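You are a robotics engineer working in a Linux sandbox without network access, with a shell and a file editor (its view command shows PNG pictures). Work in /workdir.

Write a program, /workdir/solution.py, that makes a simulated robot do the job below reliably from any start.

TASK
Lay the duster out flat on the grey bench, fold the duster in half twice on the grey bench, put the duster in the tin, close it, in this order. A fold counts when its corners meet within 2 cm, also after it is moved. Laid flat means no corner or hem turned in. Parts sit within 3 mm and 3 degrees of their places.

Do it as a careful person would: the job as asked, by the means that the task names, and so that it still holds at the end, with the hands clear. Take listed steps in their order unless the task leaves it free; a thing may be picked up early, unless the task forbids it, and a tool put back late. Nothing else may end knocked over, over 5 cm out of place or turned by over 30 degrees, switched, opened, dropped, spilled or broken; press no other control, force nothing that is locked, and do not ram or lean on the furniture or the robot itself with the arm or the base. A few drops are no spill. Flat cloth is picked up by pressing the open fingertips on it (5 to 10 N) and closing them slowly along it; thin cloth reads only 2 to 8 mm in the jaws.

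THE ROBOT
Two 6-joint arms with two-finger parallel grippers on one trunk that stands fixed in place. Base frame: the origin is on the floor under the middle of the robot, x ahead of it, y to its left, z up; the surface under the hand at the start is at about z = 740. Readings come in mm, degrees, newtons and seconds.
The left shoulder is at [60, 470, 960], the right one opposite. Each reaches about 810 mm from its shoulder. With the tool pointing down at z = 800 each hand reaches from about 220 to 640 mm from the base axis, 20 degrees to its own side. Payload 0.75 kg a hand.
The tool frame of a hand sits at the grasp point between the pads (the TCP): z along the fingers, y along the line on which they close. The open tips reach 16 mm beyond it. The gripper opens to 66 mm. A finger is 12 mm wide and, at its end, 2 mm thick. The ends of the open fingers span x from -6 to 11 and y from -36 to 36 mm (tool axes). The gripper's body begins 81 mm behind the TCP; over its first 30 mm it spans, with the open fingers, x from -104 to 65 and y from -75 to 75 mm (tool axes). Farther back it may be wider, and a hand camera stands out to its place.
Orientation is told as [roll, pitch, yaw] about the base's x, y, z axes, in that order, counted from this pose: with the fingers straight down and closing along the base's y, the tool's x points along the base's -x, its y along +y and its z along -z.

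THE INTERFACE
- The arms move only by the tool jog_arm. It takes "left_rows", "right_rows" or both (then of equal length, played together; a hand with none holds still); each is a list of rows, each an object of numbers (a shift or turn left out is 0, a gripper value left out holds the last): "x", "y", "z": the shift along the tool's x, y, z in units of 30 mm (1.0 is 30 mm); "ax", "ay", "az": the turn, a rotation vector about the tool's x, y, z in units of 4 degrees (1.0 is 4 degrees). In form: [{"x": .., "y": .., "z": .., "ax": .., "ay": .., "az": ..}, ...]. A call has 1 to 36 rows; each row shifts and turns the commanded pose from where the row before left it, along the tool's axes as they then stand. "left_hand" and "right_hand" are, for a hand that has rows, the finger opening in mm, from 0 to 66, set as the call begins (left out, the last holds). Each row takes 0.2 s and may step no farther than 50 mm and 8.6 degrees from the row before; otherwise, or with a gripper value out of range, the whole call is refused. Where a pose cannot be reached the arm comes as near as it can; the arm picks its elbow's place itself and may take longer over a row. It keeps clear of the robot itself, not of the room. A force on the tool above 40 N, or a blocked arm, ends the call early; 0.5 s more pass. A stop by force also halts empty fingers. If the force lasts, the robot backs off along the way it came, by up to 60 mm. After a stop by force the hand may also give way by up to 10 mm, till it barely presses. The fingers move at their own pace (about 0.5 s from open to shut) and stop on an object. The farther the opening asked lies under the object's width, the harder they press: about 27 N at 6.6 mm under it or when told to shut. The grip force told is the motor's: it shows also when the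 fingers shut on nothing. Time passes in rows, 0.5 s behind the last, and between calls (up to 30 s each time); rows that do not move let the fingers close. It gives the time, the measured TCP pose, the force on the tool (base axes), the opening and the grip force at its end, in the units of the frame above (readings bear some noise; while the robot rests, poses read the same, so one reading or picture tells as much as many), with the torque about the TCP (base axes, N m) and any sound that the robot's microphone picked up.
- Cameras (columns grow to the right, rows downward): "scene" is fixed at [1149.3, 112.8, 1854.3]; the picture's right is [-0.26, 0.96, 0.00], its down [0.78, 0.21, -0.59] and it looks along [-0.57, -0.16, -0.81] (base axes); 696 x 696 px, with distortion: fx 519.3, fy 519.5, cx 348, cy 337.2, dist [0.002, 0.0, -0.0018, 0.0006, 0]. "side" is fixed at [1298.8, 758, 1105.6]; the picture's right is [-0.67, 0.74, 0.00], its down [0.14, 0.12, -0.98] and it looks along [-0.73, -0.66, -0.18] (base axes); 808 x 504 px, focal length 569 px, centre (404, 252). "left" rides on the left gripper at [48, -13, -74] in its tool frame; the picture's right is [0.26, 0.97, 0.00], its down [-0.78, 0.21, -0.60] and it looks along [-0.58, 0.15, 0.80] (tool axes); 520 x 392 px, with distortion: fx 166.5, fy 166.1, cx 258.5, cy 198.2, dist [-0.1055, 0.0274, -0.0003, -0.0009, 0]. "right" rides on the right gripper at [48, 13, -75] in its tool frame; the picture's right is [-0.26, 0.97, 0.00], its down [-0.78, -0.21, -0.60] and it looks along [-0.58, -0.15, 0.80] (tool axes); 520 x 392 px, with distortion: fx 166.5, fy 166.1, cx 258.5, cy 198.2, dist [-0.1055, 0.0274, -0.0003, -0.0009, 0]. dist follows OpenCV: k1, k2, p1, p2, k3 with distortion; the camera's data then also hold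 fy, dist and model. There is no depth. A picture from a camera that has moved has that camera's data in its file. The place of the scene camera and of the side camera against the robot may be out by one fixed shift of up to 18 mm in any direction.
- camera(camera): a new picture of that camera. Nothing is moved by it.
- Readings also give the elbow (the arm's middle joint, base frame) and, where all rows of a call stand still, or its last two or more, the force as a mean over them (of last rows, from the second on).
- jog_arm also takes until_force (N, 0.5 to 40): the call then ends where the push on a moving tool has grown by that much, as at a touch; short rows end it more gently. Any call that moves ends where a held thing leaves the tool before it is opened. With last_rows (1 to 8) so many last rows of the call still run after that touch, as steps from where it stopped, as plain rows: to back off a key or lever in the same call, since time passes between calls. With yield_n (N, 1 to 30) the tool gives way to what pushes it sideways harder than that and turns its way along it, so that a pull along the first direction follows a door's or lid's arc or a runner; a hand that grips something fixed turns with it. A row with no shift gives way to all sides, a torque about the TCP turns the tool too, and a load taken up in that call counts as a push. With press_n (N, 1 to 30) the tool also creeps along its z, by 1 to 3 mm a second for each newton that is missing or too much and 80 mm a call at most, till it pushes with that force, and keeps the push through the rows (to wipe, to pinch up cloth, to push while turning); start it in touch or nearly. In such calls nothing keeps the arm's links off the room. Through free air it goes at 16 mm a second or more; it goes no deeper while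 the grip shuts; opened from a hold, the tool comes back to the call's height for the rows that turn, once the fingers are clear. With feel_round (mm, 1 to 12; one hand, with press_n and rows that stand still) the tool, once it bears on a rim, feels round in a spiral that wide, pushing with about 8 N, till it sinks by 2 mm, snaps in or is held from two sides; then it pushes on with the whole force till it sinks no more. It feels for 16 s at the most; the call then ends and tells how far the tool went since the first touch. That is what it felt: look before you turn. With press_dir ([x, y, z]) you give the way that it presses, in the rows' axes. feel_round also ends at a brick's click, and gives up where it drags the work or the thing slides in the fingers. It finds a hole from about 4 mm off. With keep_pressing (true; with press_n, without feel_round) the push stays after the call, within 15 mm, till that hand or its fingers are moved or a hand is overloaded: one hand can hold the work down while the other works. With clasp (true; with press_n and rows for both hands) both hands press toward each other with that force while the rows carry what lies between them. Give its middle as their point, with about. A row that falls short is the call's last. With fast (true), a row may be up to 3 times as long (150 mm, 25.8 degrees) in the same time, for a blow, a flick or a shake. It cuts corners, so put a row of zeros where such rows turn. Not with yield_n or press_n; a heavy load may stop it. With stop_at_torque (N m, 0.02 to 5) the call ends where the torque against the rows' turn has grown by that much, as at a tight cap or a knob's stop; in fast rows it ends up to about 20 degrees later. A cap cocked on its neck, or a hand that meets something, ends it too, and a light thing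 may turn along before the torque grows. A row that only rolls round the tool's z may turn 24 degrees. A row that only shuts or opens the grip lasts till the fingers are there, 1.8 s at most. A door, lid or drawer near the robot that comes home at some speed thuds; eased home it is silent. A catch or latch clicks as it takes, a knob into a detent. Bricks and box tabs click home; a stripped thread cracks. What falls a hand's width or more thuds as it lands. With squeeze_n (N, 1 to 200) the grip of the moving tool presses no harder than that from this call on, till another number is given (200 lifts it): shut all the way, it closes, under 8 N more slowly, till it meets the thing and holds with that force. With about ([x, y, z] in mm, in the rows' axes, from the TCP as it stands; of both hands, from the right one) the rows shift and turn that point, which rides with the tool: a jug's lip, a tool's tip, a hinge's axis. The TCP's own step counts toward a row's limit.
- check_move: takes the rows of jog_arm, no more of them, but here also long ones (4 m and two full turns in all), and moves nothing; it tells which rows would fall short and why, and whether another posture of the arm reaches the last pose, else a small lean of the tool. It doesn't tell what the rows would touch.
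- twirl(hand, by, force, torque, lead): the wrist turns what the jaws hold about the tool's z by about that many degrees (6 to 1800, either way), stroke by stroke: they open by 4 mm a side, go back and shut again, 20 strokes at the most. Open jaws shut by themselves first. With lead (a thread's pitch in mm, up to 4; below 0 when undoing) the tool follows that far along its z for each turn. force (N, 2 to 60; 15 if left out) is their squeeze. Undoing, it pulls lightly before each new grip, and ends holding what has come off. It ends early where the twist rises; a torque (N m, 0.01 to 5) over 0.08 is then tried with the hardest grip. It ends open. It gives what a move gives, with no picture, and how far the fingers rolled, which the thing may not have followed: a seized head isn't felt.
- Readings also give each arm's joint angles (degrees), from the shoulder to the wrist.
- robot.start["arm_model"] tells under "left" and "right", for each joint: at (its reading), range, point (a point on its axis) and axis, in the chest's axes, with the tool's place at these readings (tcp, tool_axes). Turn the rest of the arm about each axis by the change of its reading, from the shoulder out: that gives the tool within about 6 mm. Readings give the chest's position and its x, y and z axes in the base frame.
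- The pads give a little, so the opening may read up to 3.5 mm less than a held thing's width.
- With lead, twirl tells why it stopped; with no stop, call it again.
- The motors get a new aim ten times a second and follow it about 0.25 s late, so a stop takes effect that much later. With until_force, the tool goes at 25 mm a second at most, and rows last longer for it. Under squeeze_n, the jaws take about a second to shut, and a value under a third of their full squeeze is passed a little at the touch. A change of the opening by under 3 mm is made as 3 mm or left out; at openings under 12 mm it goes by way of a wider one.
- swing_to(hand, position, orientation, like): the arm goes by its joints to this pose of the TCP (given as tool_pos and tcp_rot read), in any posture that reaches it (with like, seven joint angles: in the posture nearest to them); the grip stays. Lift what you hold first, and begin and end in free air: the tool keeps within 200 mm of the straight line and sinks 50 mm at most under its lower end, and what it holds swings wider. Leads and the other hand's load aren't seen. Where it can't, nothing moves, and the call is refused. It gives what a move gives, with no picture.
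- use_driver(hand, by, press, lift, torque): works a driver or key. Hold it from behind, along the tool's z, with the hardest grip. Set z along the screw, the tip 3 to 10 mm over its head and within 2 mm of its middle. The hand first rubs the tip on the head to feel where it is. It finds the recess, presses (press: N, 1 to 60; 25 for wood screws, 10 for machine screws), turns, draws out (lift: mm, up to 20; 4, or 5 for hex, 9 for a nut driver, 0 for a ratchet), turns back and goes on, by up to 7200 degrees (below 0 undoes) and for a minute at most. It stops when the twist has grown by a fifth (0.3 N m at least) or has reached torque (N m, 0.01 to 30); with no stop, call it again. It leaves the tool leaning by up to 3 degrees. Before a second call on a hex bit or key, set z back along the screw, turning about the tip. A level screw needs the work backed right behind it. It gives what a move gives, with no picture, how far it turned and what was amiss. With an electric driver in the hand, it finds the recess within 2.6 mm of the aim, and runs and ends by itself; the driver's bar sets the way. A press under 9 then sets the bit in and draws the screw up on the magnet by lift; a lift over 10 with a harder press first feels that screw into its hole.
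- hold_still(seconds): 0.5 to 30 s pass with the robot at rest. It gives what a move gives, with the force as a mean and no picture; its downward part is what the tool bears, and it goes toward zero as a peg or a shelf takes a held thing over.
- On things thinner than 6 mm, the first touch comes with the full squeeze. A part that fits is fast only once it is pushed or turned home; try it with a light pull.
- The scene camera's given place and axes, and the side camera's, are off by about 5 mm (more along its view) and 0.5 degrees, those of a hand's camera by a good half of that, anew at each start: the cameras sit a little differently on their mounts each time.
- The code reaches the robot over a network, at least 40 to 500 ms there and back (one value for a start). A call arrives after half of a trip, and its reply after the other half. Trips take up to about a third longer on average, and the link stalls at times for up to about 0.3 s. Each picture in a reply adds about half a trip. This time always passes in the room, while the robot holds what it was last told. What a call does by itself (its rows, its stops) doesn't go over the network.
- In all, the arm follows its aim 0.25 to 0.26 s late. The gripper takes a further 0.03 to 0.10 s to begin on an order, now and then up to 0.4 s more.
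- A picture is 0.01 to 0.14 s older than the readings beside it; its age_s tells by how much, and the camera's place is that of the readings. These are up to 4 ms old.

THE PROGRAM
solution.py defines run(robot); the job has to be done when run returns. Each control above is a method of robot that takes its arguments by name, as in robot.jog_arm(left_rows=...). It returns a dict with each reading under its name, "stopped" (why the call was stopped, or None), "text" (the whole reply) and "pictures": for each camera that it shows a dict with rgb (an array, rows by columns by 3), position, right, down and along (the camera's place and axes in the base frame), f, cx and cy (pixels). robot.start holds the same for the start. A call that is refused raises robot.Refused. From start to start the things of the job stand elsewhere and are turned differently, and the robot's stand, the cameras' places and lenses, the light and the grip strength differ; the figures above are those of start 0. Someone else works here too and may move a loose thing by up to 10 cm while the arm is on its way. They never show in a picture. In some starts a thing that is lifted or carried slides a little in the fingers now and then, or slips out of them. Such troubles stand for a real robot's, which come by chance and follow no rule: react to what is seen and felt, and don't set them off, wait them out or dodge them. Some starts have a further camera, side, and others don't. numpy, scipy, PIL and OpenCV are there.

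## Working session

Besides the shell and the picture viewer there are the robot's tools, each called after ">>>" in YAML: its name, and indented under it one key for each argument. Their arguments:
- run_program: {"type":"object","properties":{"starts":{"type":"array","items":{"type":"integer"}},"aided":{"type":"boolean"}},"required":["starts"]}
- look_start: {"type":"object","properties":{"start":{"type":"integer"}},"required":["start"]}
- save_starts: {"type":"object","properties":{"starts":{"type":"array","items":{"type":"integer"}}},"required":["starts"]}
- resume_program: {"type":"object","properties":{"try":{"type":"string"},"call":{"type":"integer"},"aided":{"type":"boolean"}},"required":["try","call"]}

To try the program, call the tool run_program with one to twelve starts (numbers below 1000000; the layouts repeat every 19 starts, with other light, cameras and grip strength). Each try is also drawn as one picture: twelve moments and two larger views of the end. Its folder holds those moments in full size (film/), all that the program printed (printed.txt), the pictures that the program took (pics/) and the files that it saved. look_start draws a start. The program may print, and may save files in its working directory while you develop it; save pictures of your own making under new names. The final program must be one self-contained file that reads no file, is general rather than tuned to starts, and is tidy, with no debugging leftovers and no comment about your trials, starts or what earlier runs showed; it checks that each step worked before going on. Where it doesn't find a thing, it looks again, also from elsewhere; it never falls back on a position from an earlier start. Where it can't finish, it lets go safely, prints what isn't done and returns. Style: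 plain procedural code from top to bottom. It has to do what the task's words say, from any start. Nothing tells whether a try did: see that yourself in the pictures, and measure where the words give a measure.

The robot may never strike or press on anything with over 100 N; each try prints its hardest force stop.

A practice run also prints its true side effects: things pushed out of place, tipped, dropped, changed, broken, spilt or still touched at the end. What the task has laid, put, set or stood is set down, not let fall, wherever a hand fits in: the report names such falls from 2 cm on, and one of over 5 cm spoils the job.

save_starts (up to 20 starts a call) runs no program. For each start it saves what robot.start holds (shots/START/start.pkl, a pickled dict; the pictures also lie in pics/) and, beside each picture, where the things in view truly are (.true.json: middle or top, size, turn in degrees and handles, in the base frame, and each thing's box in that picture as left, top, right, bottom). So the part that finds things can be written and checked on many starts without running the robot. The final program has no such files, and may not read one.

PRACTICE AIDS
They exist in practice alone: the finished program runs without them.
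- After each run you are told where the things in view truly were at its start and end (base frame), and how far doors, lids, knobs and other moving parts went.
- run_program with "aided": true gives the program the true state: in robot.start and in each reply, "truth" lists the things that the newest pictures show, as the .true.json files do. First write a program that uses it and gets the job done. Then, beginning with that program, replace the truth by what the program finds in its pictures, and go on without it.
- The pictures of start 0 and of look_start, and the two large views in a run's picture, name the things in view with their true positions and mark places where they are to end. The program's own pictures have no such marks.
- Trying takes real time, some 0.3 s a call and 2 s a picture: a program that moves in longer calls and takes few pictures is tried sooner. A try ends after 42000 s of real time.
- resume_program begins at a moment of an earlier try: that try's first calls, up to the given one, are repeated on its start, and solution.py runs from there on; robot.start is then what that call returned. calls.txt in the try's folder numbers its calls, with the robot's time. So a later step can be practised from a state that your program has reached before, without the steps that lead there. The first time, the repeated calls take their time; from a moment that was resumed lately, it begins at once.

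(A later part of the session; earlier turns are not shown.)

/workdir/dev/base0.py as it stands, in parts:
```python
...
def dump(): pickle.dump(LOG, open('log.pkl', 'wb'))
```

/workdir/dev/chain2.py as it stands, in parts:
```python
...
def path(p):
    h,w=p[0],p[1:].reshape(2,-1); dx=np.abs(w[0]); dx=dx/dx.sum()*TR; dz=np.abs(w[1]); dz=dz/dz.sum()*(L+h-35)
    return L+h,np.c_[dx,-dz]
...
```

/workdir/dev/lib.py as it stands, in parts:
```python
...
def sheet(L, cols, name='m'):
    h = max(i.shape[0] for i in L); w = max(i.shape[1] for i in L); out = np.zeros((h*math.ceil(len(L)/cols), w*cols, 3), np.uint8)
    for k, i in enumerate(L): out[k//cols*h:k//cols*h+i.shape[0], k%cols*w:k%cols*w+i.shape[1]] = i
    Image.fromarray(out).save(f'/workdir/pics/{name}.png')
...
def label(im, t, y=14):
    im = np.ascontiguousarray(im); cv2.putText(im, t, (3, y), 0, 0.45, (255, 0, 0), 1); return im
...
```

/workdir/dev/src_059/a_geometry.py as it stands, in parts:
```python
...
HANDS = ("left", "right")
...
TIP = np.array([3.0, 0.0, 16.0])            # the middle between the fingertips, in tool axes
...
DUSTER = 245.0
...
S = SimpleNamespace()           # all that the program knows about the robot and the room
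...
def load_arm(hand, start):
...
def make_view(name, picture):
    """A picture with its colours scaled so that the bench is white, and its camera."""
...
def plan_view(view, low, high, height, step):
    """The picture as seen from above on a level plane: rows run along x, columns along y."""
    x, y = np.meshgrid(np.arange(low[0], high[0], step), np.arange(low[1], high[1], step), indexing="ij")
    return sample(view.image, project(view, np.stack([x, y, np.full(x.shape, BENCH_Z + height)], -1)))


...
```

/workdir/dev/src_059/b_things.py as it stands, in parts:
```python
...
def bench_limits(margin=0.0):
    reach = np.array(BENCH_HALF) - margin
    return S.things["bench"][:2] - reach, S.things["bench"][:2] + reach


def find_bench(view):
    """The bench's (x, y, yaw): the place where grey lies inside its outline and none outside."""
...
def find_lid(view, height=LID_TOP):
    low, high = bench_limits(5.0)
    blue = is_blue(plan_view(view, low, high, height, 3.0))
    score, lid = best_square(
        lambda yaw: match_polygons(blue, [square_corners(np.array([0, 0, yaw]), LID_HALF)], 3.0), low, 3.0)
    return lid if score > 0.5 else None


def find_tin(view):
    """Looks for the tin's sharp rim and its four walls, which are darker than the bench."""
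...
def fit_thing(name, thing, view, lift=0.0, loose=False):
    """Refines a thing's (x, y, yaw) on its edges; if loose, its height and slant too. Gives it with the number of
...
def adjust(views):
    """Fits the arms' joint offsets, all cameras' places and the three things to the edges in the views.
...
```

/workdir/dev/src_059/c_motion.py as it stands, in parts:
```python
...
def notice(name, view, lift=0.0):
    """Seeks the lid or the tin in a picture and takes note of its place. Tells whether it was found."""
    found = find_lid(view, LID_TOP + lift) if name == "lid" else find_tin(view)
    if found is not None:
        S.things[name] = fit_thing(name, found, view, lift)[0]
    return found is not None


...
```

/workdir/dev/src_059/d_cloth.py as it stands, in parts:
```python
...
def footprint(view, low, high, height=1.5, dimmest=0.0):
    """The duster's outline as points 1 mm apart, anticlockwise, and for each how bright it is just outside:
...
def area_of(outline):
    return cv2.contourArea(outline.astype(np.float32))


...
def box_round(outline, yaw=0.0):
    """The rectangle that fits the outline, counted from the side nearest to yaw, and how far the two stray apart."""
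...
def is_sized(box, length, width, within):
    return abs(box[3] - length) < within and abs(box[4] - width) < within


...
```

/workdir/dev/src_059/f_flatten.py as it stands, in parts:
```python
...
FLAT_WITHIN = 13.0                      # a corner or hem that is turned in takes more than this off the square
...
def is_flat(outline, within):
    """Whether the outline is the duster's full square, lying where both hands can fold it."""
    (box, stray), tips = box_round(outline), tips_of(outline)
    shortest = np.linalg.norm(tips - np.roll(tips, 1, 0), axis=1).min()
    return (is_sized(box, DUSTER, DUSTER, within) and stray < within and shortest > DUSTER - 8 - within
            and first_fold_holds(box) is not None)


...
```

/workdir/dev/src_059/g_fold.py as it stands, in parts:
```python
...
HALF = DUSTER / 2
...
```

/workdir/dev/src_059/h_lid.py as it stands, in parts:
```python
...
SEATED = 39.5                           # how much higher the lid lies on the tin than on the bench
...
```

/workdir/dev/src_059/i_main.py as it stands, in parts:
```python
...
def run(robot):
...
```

```bash
cd /workdir && cat runs/059_start241/pics/006_right.json; cat runs/059_start241/pics/001_scene.json; cat > dev/ulib.py <<'EOF'
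# offline look at unaided tries: rebuilds the calibration from the try's own pictures
exec(open('/workdir/dev/lib.py').read())
import os
def note(*a, **k): pass
def upic(f):
    j = json.load(open(f[:-4] + '.json')); j = j.get('camera', j) if isinstance(j.get('camera'), dict) else j
    return dict(j, rgb=np.array(Image.open(f).convert('RGB')), position=np.array(j['position']))
def ufiles(run):
    F = sorted(glob.glob(f'/workdir/runs/{run}/pics/*.png'), key=lambda f: int(f.split('/')[-1].split('_')[0]))
    F = [f for f in F if not f.split('/')[-1].startswith('000_')]
    C = [l.split() for l in open(f'/workdir/runs/{run}/calls.txt') if 'camera' in l]
    assert len(F) == len(C), (len(F), len(C))
    return [(int(c[0]), float(c[1]), f.split('_')[-1][:-4], f) for c, f in zip(C, F)]
def uview(x): return make_view(x[2], upic(x[3]))
def uload(run):
    F = ufiles(run); cache = f'/tmp/cal_{run}.pkl'
    if os.path.exists(cache):
        vars(S).update(pickle.load(open(cache, 'rb'))); return F
    s = pickle.load(open(f'/workdir/shots/{run.split("start")[1]}/start.pkl', 'rb'))
    S.arm = {h: load_arm(h, s) for h in HANDS}; S.scene_error = np.zeros(6)
    views = [uview(F[0])] + [make_view(h, s['pictures'][h]) for h in HANDS]
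    S.things = {'bench': find_bench(views[0])}
    hands = [x for x in F if x[2] != 'scene'][:12]; scenes = [x for x in F if x[0] < hands[0][0]]
    for name in ('lid', 'tin'):
        any(notice(name, uview(x)) for x in scenes[::-1])
    print(run, adjust(views + [uview(x) for x in hands]), S.things)
    pickle.dump(dict(vars(S)), open(cache, 'wb')); return F
EOF
```

```text
{"position": [274.3, -332.0, 1024.6], "right": [0.2554, 0.9669, 0.0056], "down": [0.7758, -0.2083, 0.5955], "along": [0.577, -0.1477, -0.8033], "f": 166.5, "cx": 258.5, "cy": 198.2, "fy": 166.1, "dist": [-0.1055, 0.0274, -0.0003, -0.0009, 0], "model": "radial", "age_s": 0.034}{"position": [1427.9, 176.0, 1483.2], "right": [-0.2241, 0.9746, 0.0], "down": [0.4934, 0.1134, -0.8624], "along": [-0.8405, -0.1933, -0.5062], "f": 485.8, "cx": 348.0, "cy": 337.2, "fy": 486.0, "dist": [0.002, 0.0, -0.0018, 0.0006, 0], "model": "radial", "age_s": 0.02}
```

>>> save_starts:
  starts: [241,242,243,244,245,246,247,248,249,250,251,252]

```text
shots/241: start.pkl, pics/000_scene.true.json, pics/000_right.true.json, pics/000_left.true.json, pics/000_side.true.json
shots/242: start.pkl, pics/000_scene.true.json, pics/000_right.true.json, pics/000_left.true.json, pics/000_side.true.json
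shots/243: start.pkl, pics/000_scene.true.json, pics/000_right.true.json, pics/000_left.true.json, pics/000_side.true.json
shots/244: start.pkl, pics/000_scene.true.json, pics/000_right.true.json, pics/000_left.true.json, pics/000_side.true.json
shots/245: start.pkl, pics/000_scene.true.json, pics/000_right.true.json, pics/000_left.true.json, pics/000_side.true.json
shots/246: start.pkl, pics/000_scene.true.json, pics/000_right.true.json, pics/000_left.true.json, pics/000_side.true.json
shots/247: start.pkl, pics/000_scene.true.json, pics/000_right.true.json, pics/000_left.true.json, pics/000_side.true.json
shots/248: start.pkl, pics/000_scene.true.json, pics/000_right.true.json, pics/000_left.true.json, pics/000_side.true.json
shots/249: start.pkl, pics/000_scene.true.json, pics/000_right.true.json, pics/000_left.true.json, pics/000_side.true.json
shots/250: start.pkl, pics/000_scene.true.json, pics/000_right.true.json, pics/000_left.true.json, pics/000_side.true.json
shots/251: start.pkl, pics/000_scene.true.json, pics/000_right.true.json, pics/000_left.true.json, pics/000_side.true.json
shots/252: start.pkl, pics/000_scene.true.json, pics/000_right.true.json, pics/000_left.true.json, pics/000_side.true.json
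```

```bash
cd /workdir && cat > dev/t85.py <<'EOF'
exec(open('/workdir/dev/ulib.py').read())
F=uload('059_start241'); tin=S.things['tin'].copy(); L=[]
for x in F:
    if x[0]<205: continue
    v=uview(x)
    if x[2]=='scene':
        t=find_tin(v); l=find_lid(v)
        ft=None if t is None else fit_thing('tin',t,v)
        print(x[:3],'tin',t,ft and ft[:2],'| from true',fit_thing('tin',tin,v)[:2],'lid',l)
    else:
        print(x[:3],'tip',v.tcp+v.tool@TIP-[0,0,740],'tin',fit_thing('tin',tin,v,loose=True),'lid@',fit_thing('lid',tin,v,SEATED+12,loose=True),fit_thing('lid',tin,v,SEATED,loose=True))
        L.append(label(cv2.resize(np.array(Image.open(x[3]).convert('RGB')),None,fx=.72,fy=.72),str(x[0])))
sheet(L,4)
EOF
python3 dev/t85.py
```

```text
059_start241 {'scene': 0.9940828402366864, 'left': 0.998371335504886, 'right': 0.9952718676122931} {'bench': array([474.7,   6.1,  -0.7]), 'lid': array([276.6, 261.2,   4.1]), 'tin': array([ 269.6, -321.7,    2.6])}
(205, 314.9, 'scene') tin [ 266.7 -316.9    0. ] (array([ 343.5, -319.1,    2.7]), 28) | from true (array([ 276.8, -322.2,    2.2]), 16) lid [341.7  10.1   3. ]
(206, 315.1, 'scene') tin [ 266.7 -316.9    0. ] (array([ 343.5, -319.1,    2.7]), 30) | from true (array([ 277.9, -322.1,    2.3]), 17) lid [341.7  10.1   3. ]
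(207, 315.3, 'scene') tin [ 266.7 -316.9    0. ] (array([ 343.5, -318.7,    3.1]), 28) | from true (array([ 276.9, -322.2,    2.4]), 16) lid [341.7  10.1   3. ]
(209, 317.7, 'right') tip [ 344.2 -314.5   99. ] tin (array([ 270. , -324.1,    3. ]), 45, array([ 0.2,  0.1, -1.3, -1.1])) lid@ (array([ 269.6, -321.7,    2.6]), 0, array([0., 0., 0., 0.])) (array([ 269.6, -321.7,    2.6]), 0, array([0., 0., 0., 0.]))
(210, 317.9, 'scene') tin [ 266.7 -316.9    0. ] (array([ 273.8, -322.6,    2.7]), 15) | from true (array([ 277. , -322.4,    2.7]), 16) lid [341.7  10.1   3. ]
(214, 322.8, 'scene') tin [ 266.7 -316.9    0. ] (array([ 343.5, -319.2,    2.5]), 28) | from true (array([ 277.3, -322.2,    2.3]), 16) lid [341.7  10.1   3. ]
(215, 323.0, 'scene') tin [ 263.7 -325.9    3. ] (array([ 343.5, -319.1,    2.7]), 28) | from true (array([ 277.2, -322.2,    2.4]), 16) lid [341.7  10.1   3. ]
(217, 325.6, 'right') tip [ 343.  -315.6   98.4] tin (array([ 270. , -323.9,    3. ]), 45, array([ 0.7,  0.4, -1.2, -0.9])) lid@ (array([ 269.6, -321.7,    2.6]), 0, array([0., 0., 0., 0.])) (array([ 269.6, -321.7,    2.6]), 0, array([0., 0., 0., 0.]))
(220, 329.3, 'right') tip [341.2  11.5  60.3] tin (array([ 269.6, -321.7,    2.6]), 0, array([0., 0., 0., 0.])) lid@ (array([ 269.6, -321.7,    2.6]), 0, array([0., 0., 0., 0.])) (array([ 269.6, -321.7,    2.6]), 0, array([0., 0., 0., 0.]))
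(223, 332.5, 'scene') tin [ 263.7 -325.9    3. ] (array([ 343.7, -319.5,    2.4]), 28) | from true (array([ 276.2, -322.6,    2.7]), 17) lid [341.7   7.1   0. ]
(225, 336.9, 'right') tip [ 344.1 -318.    64.3] tin (array([ 269.7, -323. ,    2.7]), 1, array([-0.1,  0.1,  1.2,  1. ])) lid@ (array([ 270.2, -321.3,    2. ]), 19, array([-4.5, -5.1, -7.1, -6.5])) (array([ 270.6, -320.6,    2. ]), 19, array([6.5, 6.1, 5.7, 6.2]))
(233, 344.8, 'right') tip [ 344.7 -318.1  104.5] tin (array([ 269.7, -322.9,    2.7]), 3, array([-0.1,  0.1,  0.8,  0.7])) lid@ (array([ 269.7, -322.6,    2.7]), 20, array([ -5.2, -10.9, -12.6,  -6.9])) (array([ 269.8, -321.9,    2.7]), 21, array([ 5.5, -0.2,  0.4,  6.1]))
(235, 346.7, 'scene') tin [ 332.7 -304.9    3. ] (array([ 352. , -289.6,   -3.2]), 1) | from true (array([ 276.3, -321.4,    2.3]), 0) lid [ 269.7 -346.9    6. ]
(236, 347.0, 'scene') tin [ 332.7 -304.9    3. ] (array([ 342.6, -288.8,    1.4]), 1) | from true (array([ 276.6, -321.4,    2.2]), 0) lid [ 269.7 -346.9    6. ]
(239, 350.2, 'right') tip [ 329.3 -321.8  101.3] tin (array([ 269.7, -323.1,    2.8]), 5, array([-0.2,  0.3,  1.1,  0.5])) lid@ (array([ 269.3, -322.9,    2.9]), 22, array([ -5.1, -11.8, -13.1,  -6.5])) (array([ 269.4, -322.2,    2.9]), 22, array([ 5.6, -0.9, -0. ,  6.5]))
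(248, 365.3, 'scene') tin [ 266.7 -316.9    0. ] (array([ 343.5, -318.9,    2.8]), 28) | from true (array([ 276.1, -322.1,    2.2]), 16) lid [341.7   7.1   3. ]
(249, 365.7, 'scene') tin [ 266.7 -316.9    0. ] (array([ 343.5, -319. ,    2.8]), 28) | from true (array([ 276.8, -322.1,    2.4]), 16) lid [341.7   7.1   3. ]
(250, 366.0, 'scene') tin [ 266.7 -316.9    0. ] (array([ 277. , -322.1,    2.3]), 19) | from true (array([ 276.7, -322.1,    2.2]), 16) lid [341.7   7.1   3. ]
(252, 368.7, 'right') tip [ 341.4 -316.9   97.7] tin (array([ 269.8, -324.3,    3.1]), 45, array([ 0.5,  0.1, -1.4, -1.1])) lid@ (array([ 269.6, -321.7,    2.6]), 0, array([0., 0., 0., 0.])) (array([ 269.6, -321.7,    2.6]), 0, array([0., 0., 0., 0.]))
(253, 368.8, 'scene') tin [ 266.7 -316.9    0. ] (array([ 276.5, -322.4,    2.6]), 16) | from true (array([ 275.3, -322.5,    2.7]), 16) lid [341.7  10.1   3. ]
(257, 373.5, 'scene') tin [ 266.7 -316.9    0. ] (array([ 277.8, -322.2,    2.3]), 17) | from true (array([ 277.9, -322.1,    2.2]), 17) lid [341.7   7.1   3. ]
(258, 373.8, 'scene') tin [ 266.7 -316.9    0. ] (array([ 278. , -322.2,    2.4]), 17) | from true (array([ 277. , -322.2,    2.4]), 18) lid [341.7   7.1   3. ]
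(260, 376.4, 'right') tip [ 343.2 -315.1   98.5] tin (array([ 269.7, -324.2,    3.1]), 45, array([ 0.6,  0.1, -1.5, -1.1])) lid@ (array([ 269.6, -321.7,    2.6]), 0, array([0., 0., 0., 0.])) (array([ 269.6, -321.7,    2.6]), 0, array([0., 0., 0., 0.]))
(263, 380.2, 'right') tip [339.8  11.8  60.5] tin (array([ 269.6, -321.7,    2.6]), 0, array([0., 0., 0., 0.])) lid@ (array([ 269.6, -321.7,    2.6]), 0, array([0., 0., 0., 0.])) (array([ 269.6, -321.7,    2.6]), 0, array([0., 0., 0., 0.]))
(264, 380.4, 'scene') tin [ 263.7 -325.9    3. ] (array([ 343.7, -319.2,    2.8]), 28) | from true (array([ 276.2, -322.5,    2.6]), 17) lid [257.7  37.1   6. ]
(268, 385.9, 'scene') tin [ 266.7 -316.9    0. ] (array([ 343.5, -319.4,    2.4]), 28) | from true (array([ 277.9, -322.1,    2.3]), 17) lid [254.7  37.1   6. ]
(269, 386.2, 'scene') tin [ 263.7 -325.9    3. ] (array([ 343.5, -319.2,    2.6]), 30) | from true (array([ 277.2, -322.1,    2.3]), 16) lid [254.7  37.1   6. ]
(271, 388.9, 'right') tip [ 342.5 -317.1   97.2] tin (array([ 269.6, -324.2,    3. ]), 45, array([ 0.7,  0.4, -1.2, -0.9])) lid@ (array([ 269.6, -321.7,    2.6]), 0, array([0., 0., 0., 0.])) (array([ 269.6, -321.7,    2.6]), 0, array([0., 0., 0., 0.]))
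(274, 392.9, 'right') tip [255.6  39.3  59.1] tin (array([ 267.5, -321.8,    2. ]), 3, array([-3.1,  0.2,  0.1, -3.3])) lid@ (array([ 269.6, -321.7,    2.6]), 0, array([0., 0., 0., 0.])) (array([ 269.6, -321.7,    2.6]), 0, array([0., 0., 0., 0.]))
(278, 397.1, 'scene') tin [ 263.7 -325.9    3. ] (array([ 343.8, -320.1,    1.7]), 29) | from true (array([ 277.2, -322.5,    2.8]), 16) lid [257.7  37.1   3. ]
(280, 401.6, 'right') tip [ 346.6 -319.1   64.6] tin (array([ 269.7, -323. ,    2.7]), 1, array([-0.1,  0.1,  1.1,  0.9])) lid@ (array([ 271. , -321.3,    0.9]), 18, array([-4.7, -4.9, -7.5, -7.3])) (array([ 271.7, -320.8,    0.9]), 19, array([6.8, 6.3, 4.9, 5.3]))
(288, 409.6, 'right') tip [ 345.5 -320.3  104.9] tin (array([ 269.7, -323.1,    2.8]), 4, array([-0.2,  0.2,  1. ,  0.7])) lid@ (array([ 269.8, -322.9,    2.5]), 20, array([ -4.6, -16.7, -18.5,  -6.4])) (array([ 269.9, -322.3,    2.5]), 20, array([ 6.3, -5.8, -5.6,  6.5]))
(290, 411.6, 'scene') tin [ 332.7 -328.9    0. ] (array([ 316.3, -328.9,    2.7]), 0) | from true (array([ 276.8, -320.2,    2.1]), 0) lid [ 272.7 -346.9    0. ]
(291, 411.8, 'scene') tin [ 332.7 -328.9    0. ] (array([ 278.6, -320.6,    3.9]), 3) | from true (array([ 277. , -321.4,    2.3]), 0) lid [ 272.7 -346.9    0. ]
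(294, 414.9, 'right') tip [ 348.3 -320.4  100.9] tin (array([ 269.7, -323.1,    2.8]), 4, array([-0.2,  0.2,  1.1,  0.7])) lid@ (array([ 269.5, -323.2,    2.5]), 19, array([ -4.6, -16.6, -18.8,  -6.8])) (array([ 269.6, -322.5,    2.5]), 19, array([ 6.1, -6. , -5.8,  6.3]))
(303, 429.6, 'scene') tin [ 266.7 -316.9    0. ] (array([ 343.5, -319. ,    2.8]), 28) | from true (array([ 276. , -322.5,    2.9]), 17) lid [341.7   7.1   3. ]
(304, 429.9, 'scene') tin [ 263.7 -325.9    3. ] (array([ 343.5, -318.8,    3. ]), 29) | from true (array([ 277.5, -322.5,    3. ]), 18) lid [341.7   7.1   3. ]
(305, 430.2, 'scene') tin [ 263.7 -325.9    3. ] (array([ 343.5, -319.1,    2.7]), 29) | from true (array([ 277.4, -322.5,    2.9]), 16) lid [341.7   7.1   3. ]
(307, 432.7, 'right') tip [ 295.8 -320.4   97.7] tin (array([ 269.3, -324.4,    3.1]), 49, array([ 0.5,  0.2, -1.2, -0.9])) lid@ (array([ 269.6, -321.7,    2.6]), 0, array([0., 0., 0., 0.])) (array([ 269.6, -321.7,    2.6]), 0, array([0., 0., 0., 0.]))
(310, 436.6, 'right') tip [340.8  10.1  60.2] tin (array([ 269.6, -321.7,    2.6]), 0, array([0., 0., 0., 0.])) lid@ (array([ 269.6, -321.7,    2.6]), 0, array([0., 0., 0., 0.])) (array([ 269.6, -321.7,    2.6]), 0, array([0., 0., 0., 0.]))
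(313, 439.8, 'scene') tin [ 263.7 -325.9    3. ] (array([ 343.8, -319.2,    3. ]), 28) | from true (array([ 277.1, -323. ,    3.2]), 16) lid [338.7   7.1   3. ]
(317, 445.7, 'scene') tin [ 263.7 -325.9    3. ] (array([ 343.5, -318.8,    3. ]), 29) | from true (array([ 276.1, -322.6,    3. ]), 17) lid [341.7   7.1   3. ]
(318, 446.0, 'scene') tin [ 266.7 -316.9    0. ] (array([ 343.5, -319. ,    2.9]), 29) | from true (array([ 277.2, -322.5,    2.9]), 16) lid [341.7   7.1   3. ]
(320, 448.8, 'right') tip [ 343.1 -316.9   97.8] tin (array([ 269.5, -324.3,    3.1]), 45, array([ 0.9,  0.5, -1.4, -1. ])) lid@ (array([ 269.6, -321.7,    2.6]), 0, array([0., 0., 0., 0.])) (array([ 269.6, -321.7,    2.6]), 0, array([0., 0., 0., 0.]))
(321, 448.9, 'scene') tin [ 266.7 -316.9    0. ] (array([ 274.2, -322.9,    3.4]), 15) | from true (array([ 277.8, -322.7,    3.4]), 16) lid [341.7   7.1   3. ]
(325, 453.6, 'scene') tin [ 263.7 -325.9    3. ] (array([ 343.5, -318.8,    3.1]), 29) | from true (array([ 277.3, -322.5,    3. ]), 16) lid [341.7   7.1   3. ]
(326, 453.9, 'scene') tin [ 266.7 -316.9    0. ] (array([ 343.4, -319.1,    2.7]), 30) | from true (array([ 277.5, -322.5,    3. ]), 16) lid [341.7   7.1   3. ]
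(328, 456.6, 'right') tip [ 345.1 -317.    99. ] tin (array([ 269.8, -324. ,    3. ]), 45, array([ 0.3,  0.2, -1.2, -1.2])) lid@ (array([ 269.6, -321.7,    2.6]), 0, array([0., 0., 0., 0.])) (array([ 269.6, -321.7,    2.6]), 0, array([0., 0., 0., 0.]))
(329, 456.7, 'scene') tin [ 266.7 -316.9    0. ] (array([ 277.3, -322.7,    3.3]), 17) | from true (array([ 276.8, -322.7,    3.3]), 16) lid [341.7   7.1   3. ]
(333, 461.5, 'scene') tin [ 263.7 -325.9    3. ] (array([ 343.6, -318.4,    3.4]), 30) | from true (array([ 277.5, -322.5,    3. ]), 16) lid [341.7   7.1   3. ]
(334, 461.8, 'scene') tin [ 263.7 -325.9    3. ] (array([ 343.5, -319. ,    2.7]), 29) | from true (array([ 277.4, -322.5,    3. ]), 16) lid [341.7   7.1   3. ]
(336, 464.5, 'right') tip [ 344.3 -317.    98.3] tin (array([ 270. , -323.9,    3. ]), 45, array([ 0.4,  0.2, -1.1, -0.9])) lid@ (array([ 269.6, -321.7,    2.6]), 0, array([0., 0., 0., 0.])) (array([ 269.6, -321.7,    2.6]), 0, array([0., 0., 0., 0.]))
(337, 464.6, 'scene') tin [ 266.7 -316.9    0. ] (array([ 343.3, -318.8,    3. ]), 29) | from true (array([ 277.9, -322.6,    3.4]), 16) lid [341.7   7.1   3. ]
```

View /workdir/pics/m.png

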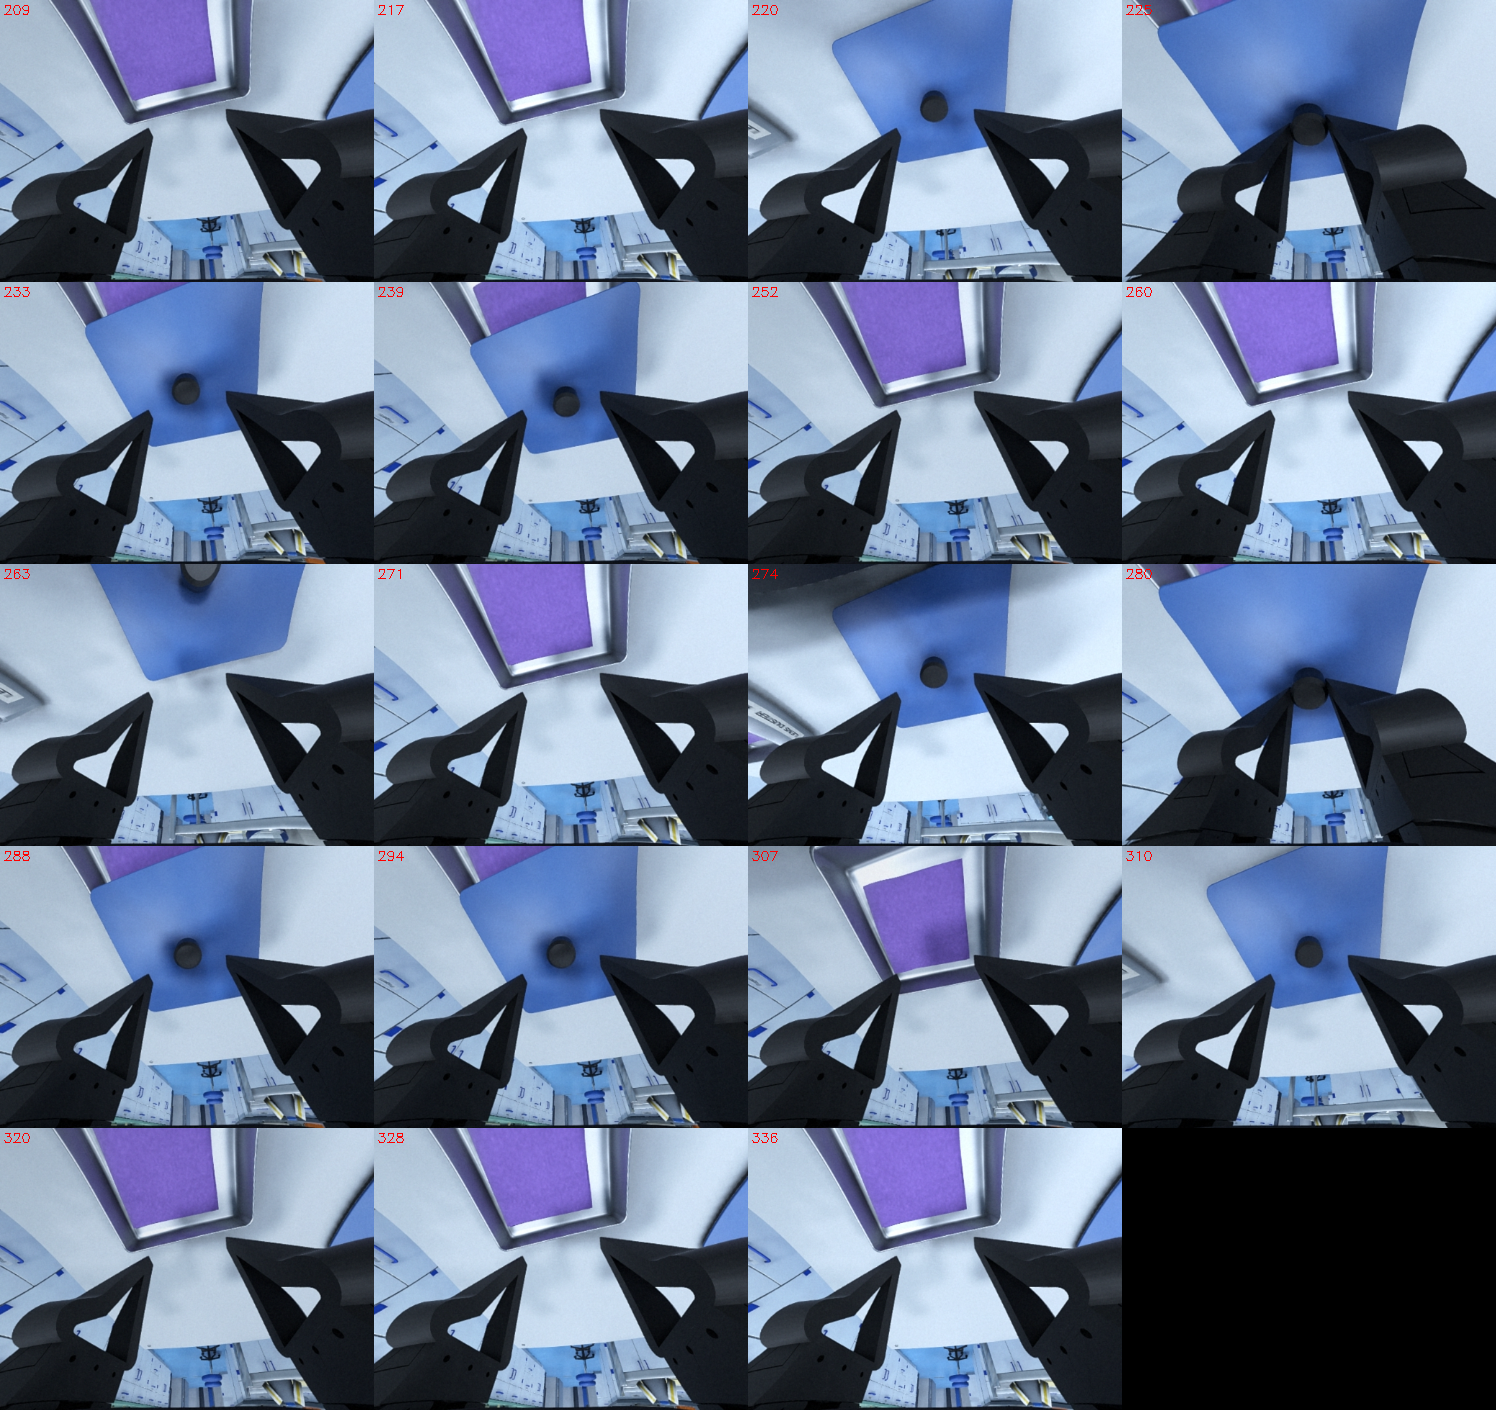

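```bash
cd /workdir && cat > dev/t86.py <<'EOF'
exec(open('/workdir/dev/ulib.py').read())
for run in sys.argv[1:]:
    F=uload(run); R=[]
    for x in F:
        if x[2]!='scene': R.append((x,None)); continue
        v=uview(x); o=footprint(v,*bench_limits(-30.))[0]
        R.append((x,o))
    pickle.dump(R,open(f'/tmp/out_{run}.pkl','wb'))
EOF
(python3 dev/t86.py 059_start242 059_start243 059_start244 059_start245 059_start246 059_start241 & python3 dev/t86.py 059_start247 059_start248 059_start249 059_start250 059_start251 059_start252; wait) 2>&1 | cut -c1-220
```

```text
059_start242 {'scene': 0.9938650306748467, 'left': 0.9938366718027735, 'right': 0.9981916817359855} {'bench': array([527.4, -43. ,  -0.2]), 'lid': array([503.5, 192.7, -11.9]), 'tin': array([ 472.5, -397.8,   15. ])}
059_start243 {'scene': 0.9947643979057592, 'left': 0.9985052316890882, 'right': 0.9902723735408561} {'bench': array([485.3,   9.3,  -0.1]), 'lid': array([342.7, 260.4, -38.8]), 'tin': array([ 433.1, -278.6,    6.2])}
059_start244 {'scene': 0.9880952380952381, 'left': 0.9754500818330606, 'right': 0.9910313901345291} {'bench': array([482.9, -40.2,  -0.3]), 'lid': array([295.5, 182.5,  38.7]), 'tin': array([ 388.2, -368.9,   42.7])}
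059_start245 {'scene': 0.900497512437811, 'left': 0.9969512195121951, 'right': 0.9943714821763602} {'bench': array([578.6,  57.9,  -0.3]), 'lid': array([525. , 324.1,  18.5]), 'tin': array([ 431.2, -284.3,  -24.4])}
059_start246 {'scene': 0.9946236559139785, 'left': 1.0, 'right': 0.9922178988326849} {'bench': array([483.8, -89.3,   0.1]), 'lid': array([381.2, 133.7,   8.2]), 'tin': array([ 520.4, -391. ,  -23.5])}
059_start247 {'scene': 0.9206349206349206, 'left': 0.9876160990712074, 'right': 0.9954128440366973} {'bench': array([524.6, -45.9,  -0.3]), 'lid': array([444.4, 219.9, -44.3]), 'tin': array([ 491.7, -422.7,  -38.5])}
059_start248 {'scene': 1.0, 'left': 0.9983948635634029, 'right': 0.9770114942528736} {'bench': array([487.9,  55.3,   0.2]), 'lid': array([445.1, 381. ,   9.5]), 'tin': array([ 360.6, -219. ,    8.6])}
059_start249 {'scene': 0.9895833333333334, 'left': 0.9851485148514851, 'right': 0.9841269841269841} {'bench': array([478.8,   7.4,  -1.3]), 'lid': array([427.6, 242.9, -47.5]), 'tin': array([ 395.2, -304.9,   34.1])}
059_start250 {'scene': 0.9839357429718876, 'left': 1.0, 'right': 0.9945255474452555} {'bench': array([518.6,  53.6,  -1. ]), 'lid': array([439.2, 271.9, -27.1]), 'tin': array([ 416.1, -222.1,    3. ])}
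059_start251 {'scene': 0.9011857707509882, 'left': 0.9984591679506933, 'right': 0.9958071278825996} {'bench': array([522.8, -33.7,   0.6]), 'lid': array([459.4, 211. , -18.7]), 'tin': array([ 462.8, -348.8,   28.3])}
059_start252 {'scene': 0.9629629629629629, 'left': 0.9982046678635548, 'right': 1.0} {'bench': array([574.5,  55.9,  -0.7]), 'lid': array([585.8, 407.1, -46.2]), 'tin': array([ 503.1, -314.8,   19. ])}
```

```bash
cd /workdir && cat > dev/t87.py <<'EOF'
exec(open('/workdir/dev/ulib.py').read())
for run in sys.argv[1:]:
    uload(run); R=pickle.load(open(f'/tmp/out_{run}.pkl','rb')); s=''; hands=''; last=None
    for x,o in R[15:]:
        if x[2]!='scene': hands+=x[2][0]; continue
        if hands: s+=f' <{hands}>'
        if o is None: s+=' -'; hands=''; continue
        box,stray=box_round(o); a=area_of(o)/240**2
        if last and x[1]-last<1.5 and not hands: last=x[1]; continue
        flat=is_flat(o,FLAT_WITHIN)
        if flat: s+=f'\n   FLAT@{x[0]}/{x[1]:.0f}s({a*100:.0f}/{stray:.0f})'
        elif is_sized(box,HALF+5,DUSTER-8,16.) and stray<28: s+=f' STRIP({stray:.0f})'
        elif is_sized(box,HALF,HALF,14.) and stray<28: s+=f' PACKET@{x[0]}/{x[1]:.0f}s'
        else: s+=f' {a*100:.0f}'+(f'/{stray:.0f}' if a>0.9 else '')
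        hands=''; last=x[1]
    import re
    s=re.sub(r'<(lr|rl)> (\d+|-)(/\d+)? (?=\d|\n)','| ',s)
    print('==',run,s)
EOF
python3 dev/t87.py 059_start24{2,3,4,5,6,7,8,9} 059_start25{0,1,2}
```

```text
== 059_start242  <r> 31 <l> 31 | 72 87 101/4 <lr> STRIP(15) <lllll> 38 STRIP(26) <l> 44 STRIP(15) <l> STRIP(15) STRIP(15) <l> STRIP(15) | 44 | 50 | 46 | 38 | 54 | 91/26 94/13 99/6 <lr> STRIP(11) <lll> 39 STRIP(15) <lllll> 38 48 48 | 47 | 39 | 57 | 68 | 48 <lr> 47 | 56 | 62 62 62 | 43 <lr> 41 | 44 | 65 68 83 74 84 | 76 82 94/17 99/19 100/17 99/18 | 77 78 96/15 97/15 98/14 | 67 70 93/16 95/21 94/14 95/20 | 77 81 87 89 88 88 | 77 87 84 90/31 86 93/22 90/14 99/10 | 99/7 <lr> STRIP(9) <lll> PACKET@1666/2756s <l> PACKET@1669/2760s <rrr> PACKET@1694/2810s <l> PACKET@1709/2835s <rr> PACKET@1721/2850s
== 059_start243  45 <l> 44 | 63 | 57 87
   FLAT@143/254s(103/4) <lr> STRIP(12) <lllll> PACKET@223/399s <l> PACKET@226/403s <rrr> 23 <l> 23 <l> 23 <rr> 23
== 059_start244  53 <l> 53 | 78 87 94/21 93/18 94/19 | 80 91/18 98/26 99/8 103/4 <lr> STRIP(9) <lllll> PACKET@274/428s <l> PACKET@277/432s <rrr> 19 <l> 19 <l> 19 <rr> 19
== 059_start245  34 <l> 34 | 77 89 93/34 93/34 94/30 | 78 91/16 99/16 99/15 100/17 | 81 80
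   FLAT@244/427s(98/7) <lr> STRIP(6) <lll> PACKET@307/549s <l> PACKET@310/553s <rrr> PACKET@335/604s <l> PACKET@348/629s <rr> PACKET@360/645s
== 059_start246  42 <l> 42 | 57 68 71 84 88 89 93/45 89 | 83 90/13 94/13 98/17 97/12 <lr> STRIP(17) <ll> 38 45 45 <rl> 8 STRIP(23) | 36 <lr> 34 | 29 | 34 | 51 | 58 | 83 85 89 92/44 91/38 96/31 94/24 98/14 | 89 96/13 98/19 101/15 101/15 101/15 | 87 97/8 99/14 98/11 | 72 99/12 99/12 100/13 | 73 91/29 93/12 101/17 101/19 102/17 | 95/27 100/15 101/15 101/15 | 74 96/15 99/20 99/15 100/20 | 87 97/12 99/16 99/13 100/19 | 63 81 89 88 97/28 100/19 98/21 100/19 | 89 99/16 99/16 100/17 | 70 73 89 92/27 95/25 97/21 96/21 | 66 | 90/29 95/12 99/16 100/15 100/15 | 69 83 89 87 88 | 88 101/18 101/18 101/18 | 81 93/26 93/28 95/28 | 97/22 101/17 101/17 101/18 | 75 85 95/31 96/26 95/29 | 92/37 101/17 101/17 102/18 | 66 68 90/27 101/26 99/28 100/25 | 87 99/18 98/17 101/15 | 84 97/27 88 91/33 | 83 99/14 100/16 100/15 | 68 75 90 92/18 92/19 93/19 | 83 89 90 90/17 | 78 83 80 82 | 88 99/10 99/14 100/8 <lr> STRIP(13) <llll> PACKET@2478/4051s <l> PACKET@2481/4056s <rrr> PACKET@2506/4103s <l> PACKET@2519/4125s <rr> PACKET@2531/4139s
== 059_start247  35 <l> 35 <l> 35 <rl> 33 <rl> 34 | 45 | 65 | 74 72 81 81 77 | 84 99/17 101/19 101/17 | 68 | 80 93/27 95/38
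   FLAT@455/663s(102/8) <lr> STRIP(8) <lllll> 35 44 44 <lr> 74 STRIP(25) | 50 | 42 | 46 | 78 87 98/7 <lr> STRIP(9) <llll> 41 STRIP(27) <llll> 36 STRIP(22) <ll> 42 42 | 36 | 47 | 40 | 61 81 83 64 | 86 92/57 89 90 | 86 97/10 97/12 97/10 | 84 92/30 93/36 93/37 | 72 90 92/23 98/10 <lr> STRIP(10) <lll> PACKET@1422/2110s <l> PACKET@1425/2113s <rrr> PACKET@1448/2157s <l> PACKET@1461/2177s <rr> PACKET@1473/2190s
== 059_start248  36 <l> 36 | 38 | 40 <rl> 39 | 29 | 46 | 37 | 36 <rl> 25 | 21 <rl> 22 <rl> 22 | 33 <rl> 33 | 38 | 57 | 58 64 68 72 68 76 78 82 | 70 | 64 | 40 | 41 | 67 | 54 | 67 72 83 81 83 | 74 79 83 80 85 80 84 | 69 79 84 81 84 | 74 | 81 91/21 92/22 95/23 95/22 97/21 | 91/24 93/20 98/13 98/13
   FLAT@1332/2248s(98/13) <lr> STRIP(8) <lll> PACKET@1397/2365s <l> PACKET@1400/2370s <rrr> PACKET@1423/2415s <l> PACKET@1436/2438s <rr> PACKET@1448/2452s
== 059_start249  49 <l> 49 | 81 86 89 88 89 | 91/18 93/15
   FLAT@177/306s(103/5) <lr> STRIP(8) <lll> PACKET@246/432s <l> PACKET@249/436s <rrr> 22 <l> 24 <rr> 24
== 059_start250  47 <l> 47 <l> 47 | 82 85 71 84 | 78 99/16 100/16 100/17 | 99/13 100/14 101/15 | 87 99/15 98/17 101/17 | 73
   FLAT@332/512s(101/7) <lr> STRIP(6) <lll> 41 42 42 | 37 <lr> 42 <lr> 43 | 38 | 36 | 27 | 35 | 31 | 33 <lr> 40 | 33 <rl> 33 | 47 | 78 93/29 93/25 96/25 96/25 97/27 | 92/18 96/23 96/23 96/24 | 74 78 83 87 89 90/41 90/40 | 78 100/21 100/21 100/21 | 81 84 96/22 97/26 99/19 98/22 | 75 81 97/20 96/22 98/15 | 81 92/33 99/18 98/18 100/18 | 75 62 59 | 78 88 93/32 94/24 94/34 | 77 75 81 81 83 99/19 98/19 99/19 | 78 83 91/39 92/24 94/32 92/25 94/31 | 83 97/11 96/14 97/15 | 90/17 95/22 96/18 96/18 | 69 69 76 100/15 99/15 99/15 | 68 64 88 79 87 | 71 99/13 98/15 99/15 | 73 70 84
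   FLAT@2209/3379s(98/6) <lr> STRIP(4) <lll> PACKET@2277/3485s <l> PACKET@2280/3488s <rrr> PACKET@2304/3530s <l> PACKET@2319/3552s <rr> PACKET@2331/3564s
== 059_start251  39 <l> 39 | 58 50 75 59 58 | 55 | 70 <rl> - STRIP(23) | 61 60 82 95/12
   FLAT@299/513s(97/9) <lr> STRIP(12) <ll> STRIP(22) STRIP(6) <lll> STRIP(20) STRIP(9) <lll> PACKET@453/767s <l> PACKET@456/771s <rrr> 23 <l> 23 <rr> 23 23 <rr> 23
== 059_start252  40 <l> 40 <l> 40 | 30 | 28 | 34 | 54 | 57 | 47 | 66 67 63 | 49 | 37 | 59 | 82 97/25 96/25 92/20 | 59 | 61 <rl> 61 | 46 | 34 <lr> 34 | 62 | 94/31 97/11 96/16 99/13 | 83 98/11
   FLAT@862/1284s(98/10) 100/12 | 81 96/11 97/10
   FLAT@938/1397s(101/11) <lr> STRIP(12) <llll> PACKET@1013/1518s <l> PACKET@1016/1522s <rrr> PACKET@1039/1564s <l> PACKET@1052/1587s <rr> PACKET@1062/1598s
```

```bash
cd /workdir && cat > dev/t88.py <<'EOF'
# usage: t88.py cols run:lo:hi[:first:last] ... plan views of scene pictures with area>0.95 and stray in lo..hi
exec(open('/workdir/dev/ulib.py').read())
cols=int(sys.argv[1]); W=1500//cols; L=[]
for spec in sys.argv[2:]:
    p=spec.split(':'); run=p[0]; uload(run); R=pickle.load(open(f'/tmp/out_{run}.pkl','rb'))
    for i,(x,o) in enumerate(R[:-1]):
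        if o is None or x[2]!='scene' or R[i+1][0][2]=='scene': continue
        box,stray=box_round(o); a=area_of(o)/240**2
        if a>0.95 and float(p[1])<=stray<=float(p[2]):
            lo=(o.min(0)+o.max(0))/2-150
            L.append(label(u8(plan_view(uview(x),lo,lo+299.9,1.5,300/W)),f'{run[-3:]} {x[0]} {a*100:.0f}/{stray:.0f}'))
print(len(L)); sheet(L[:cols*6],cols)
EOF
python3 dev/t88.py 6 059_start246:0:22 059_start250:0:22 059_start242:0:22
```

```text
39
```

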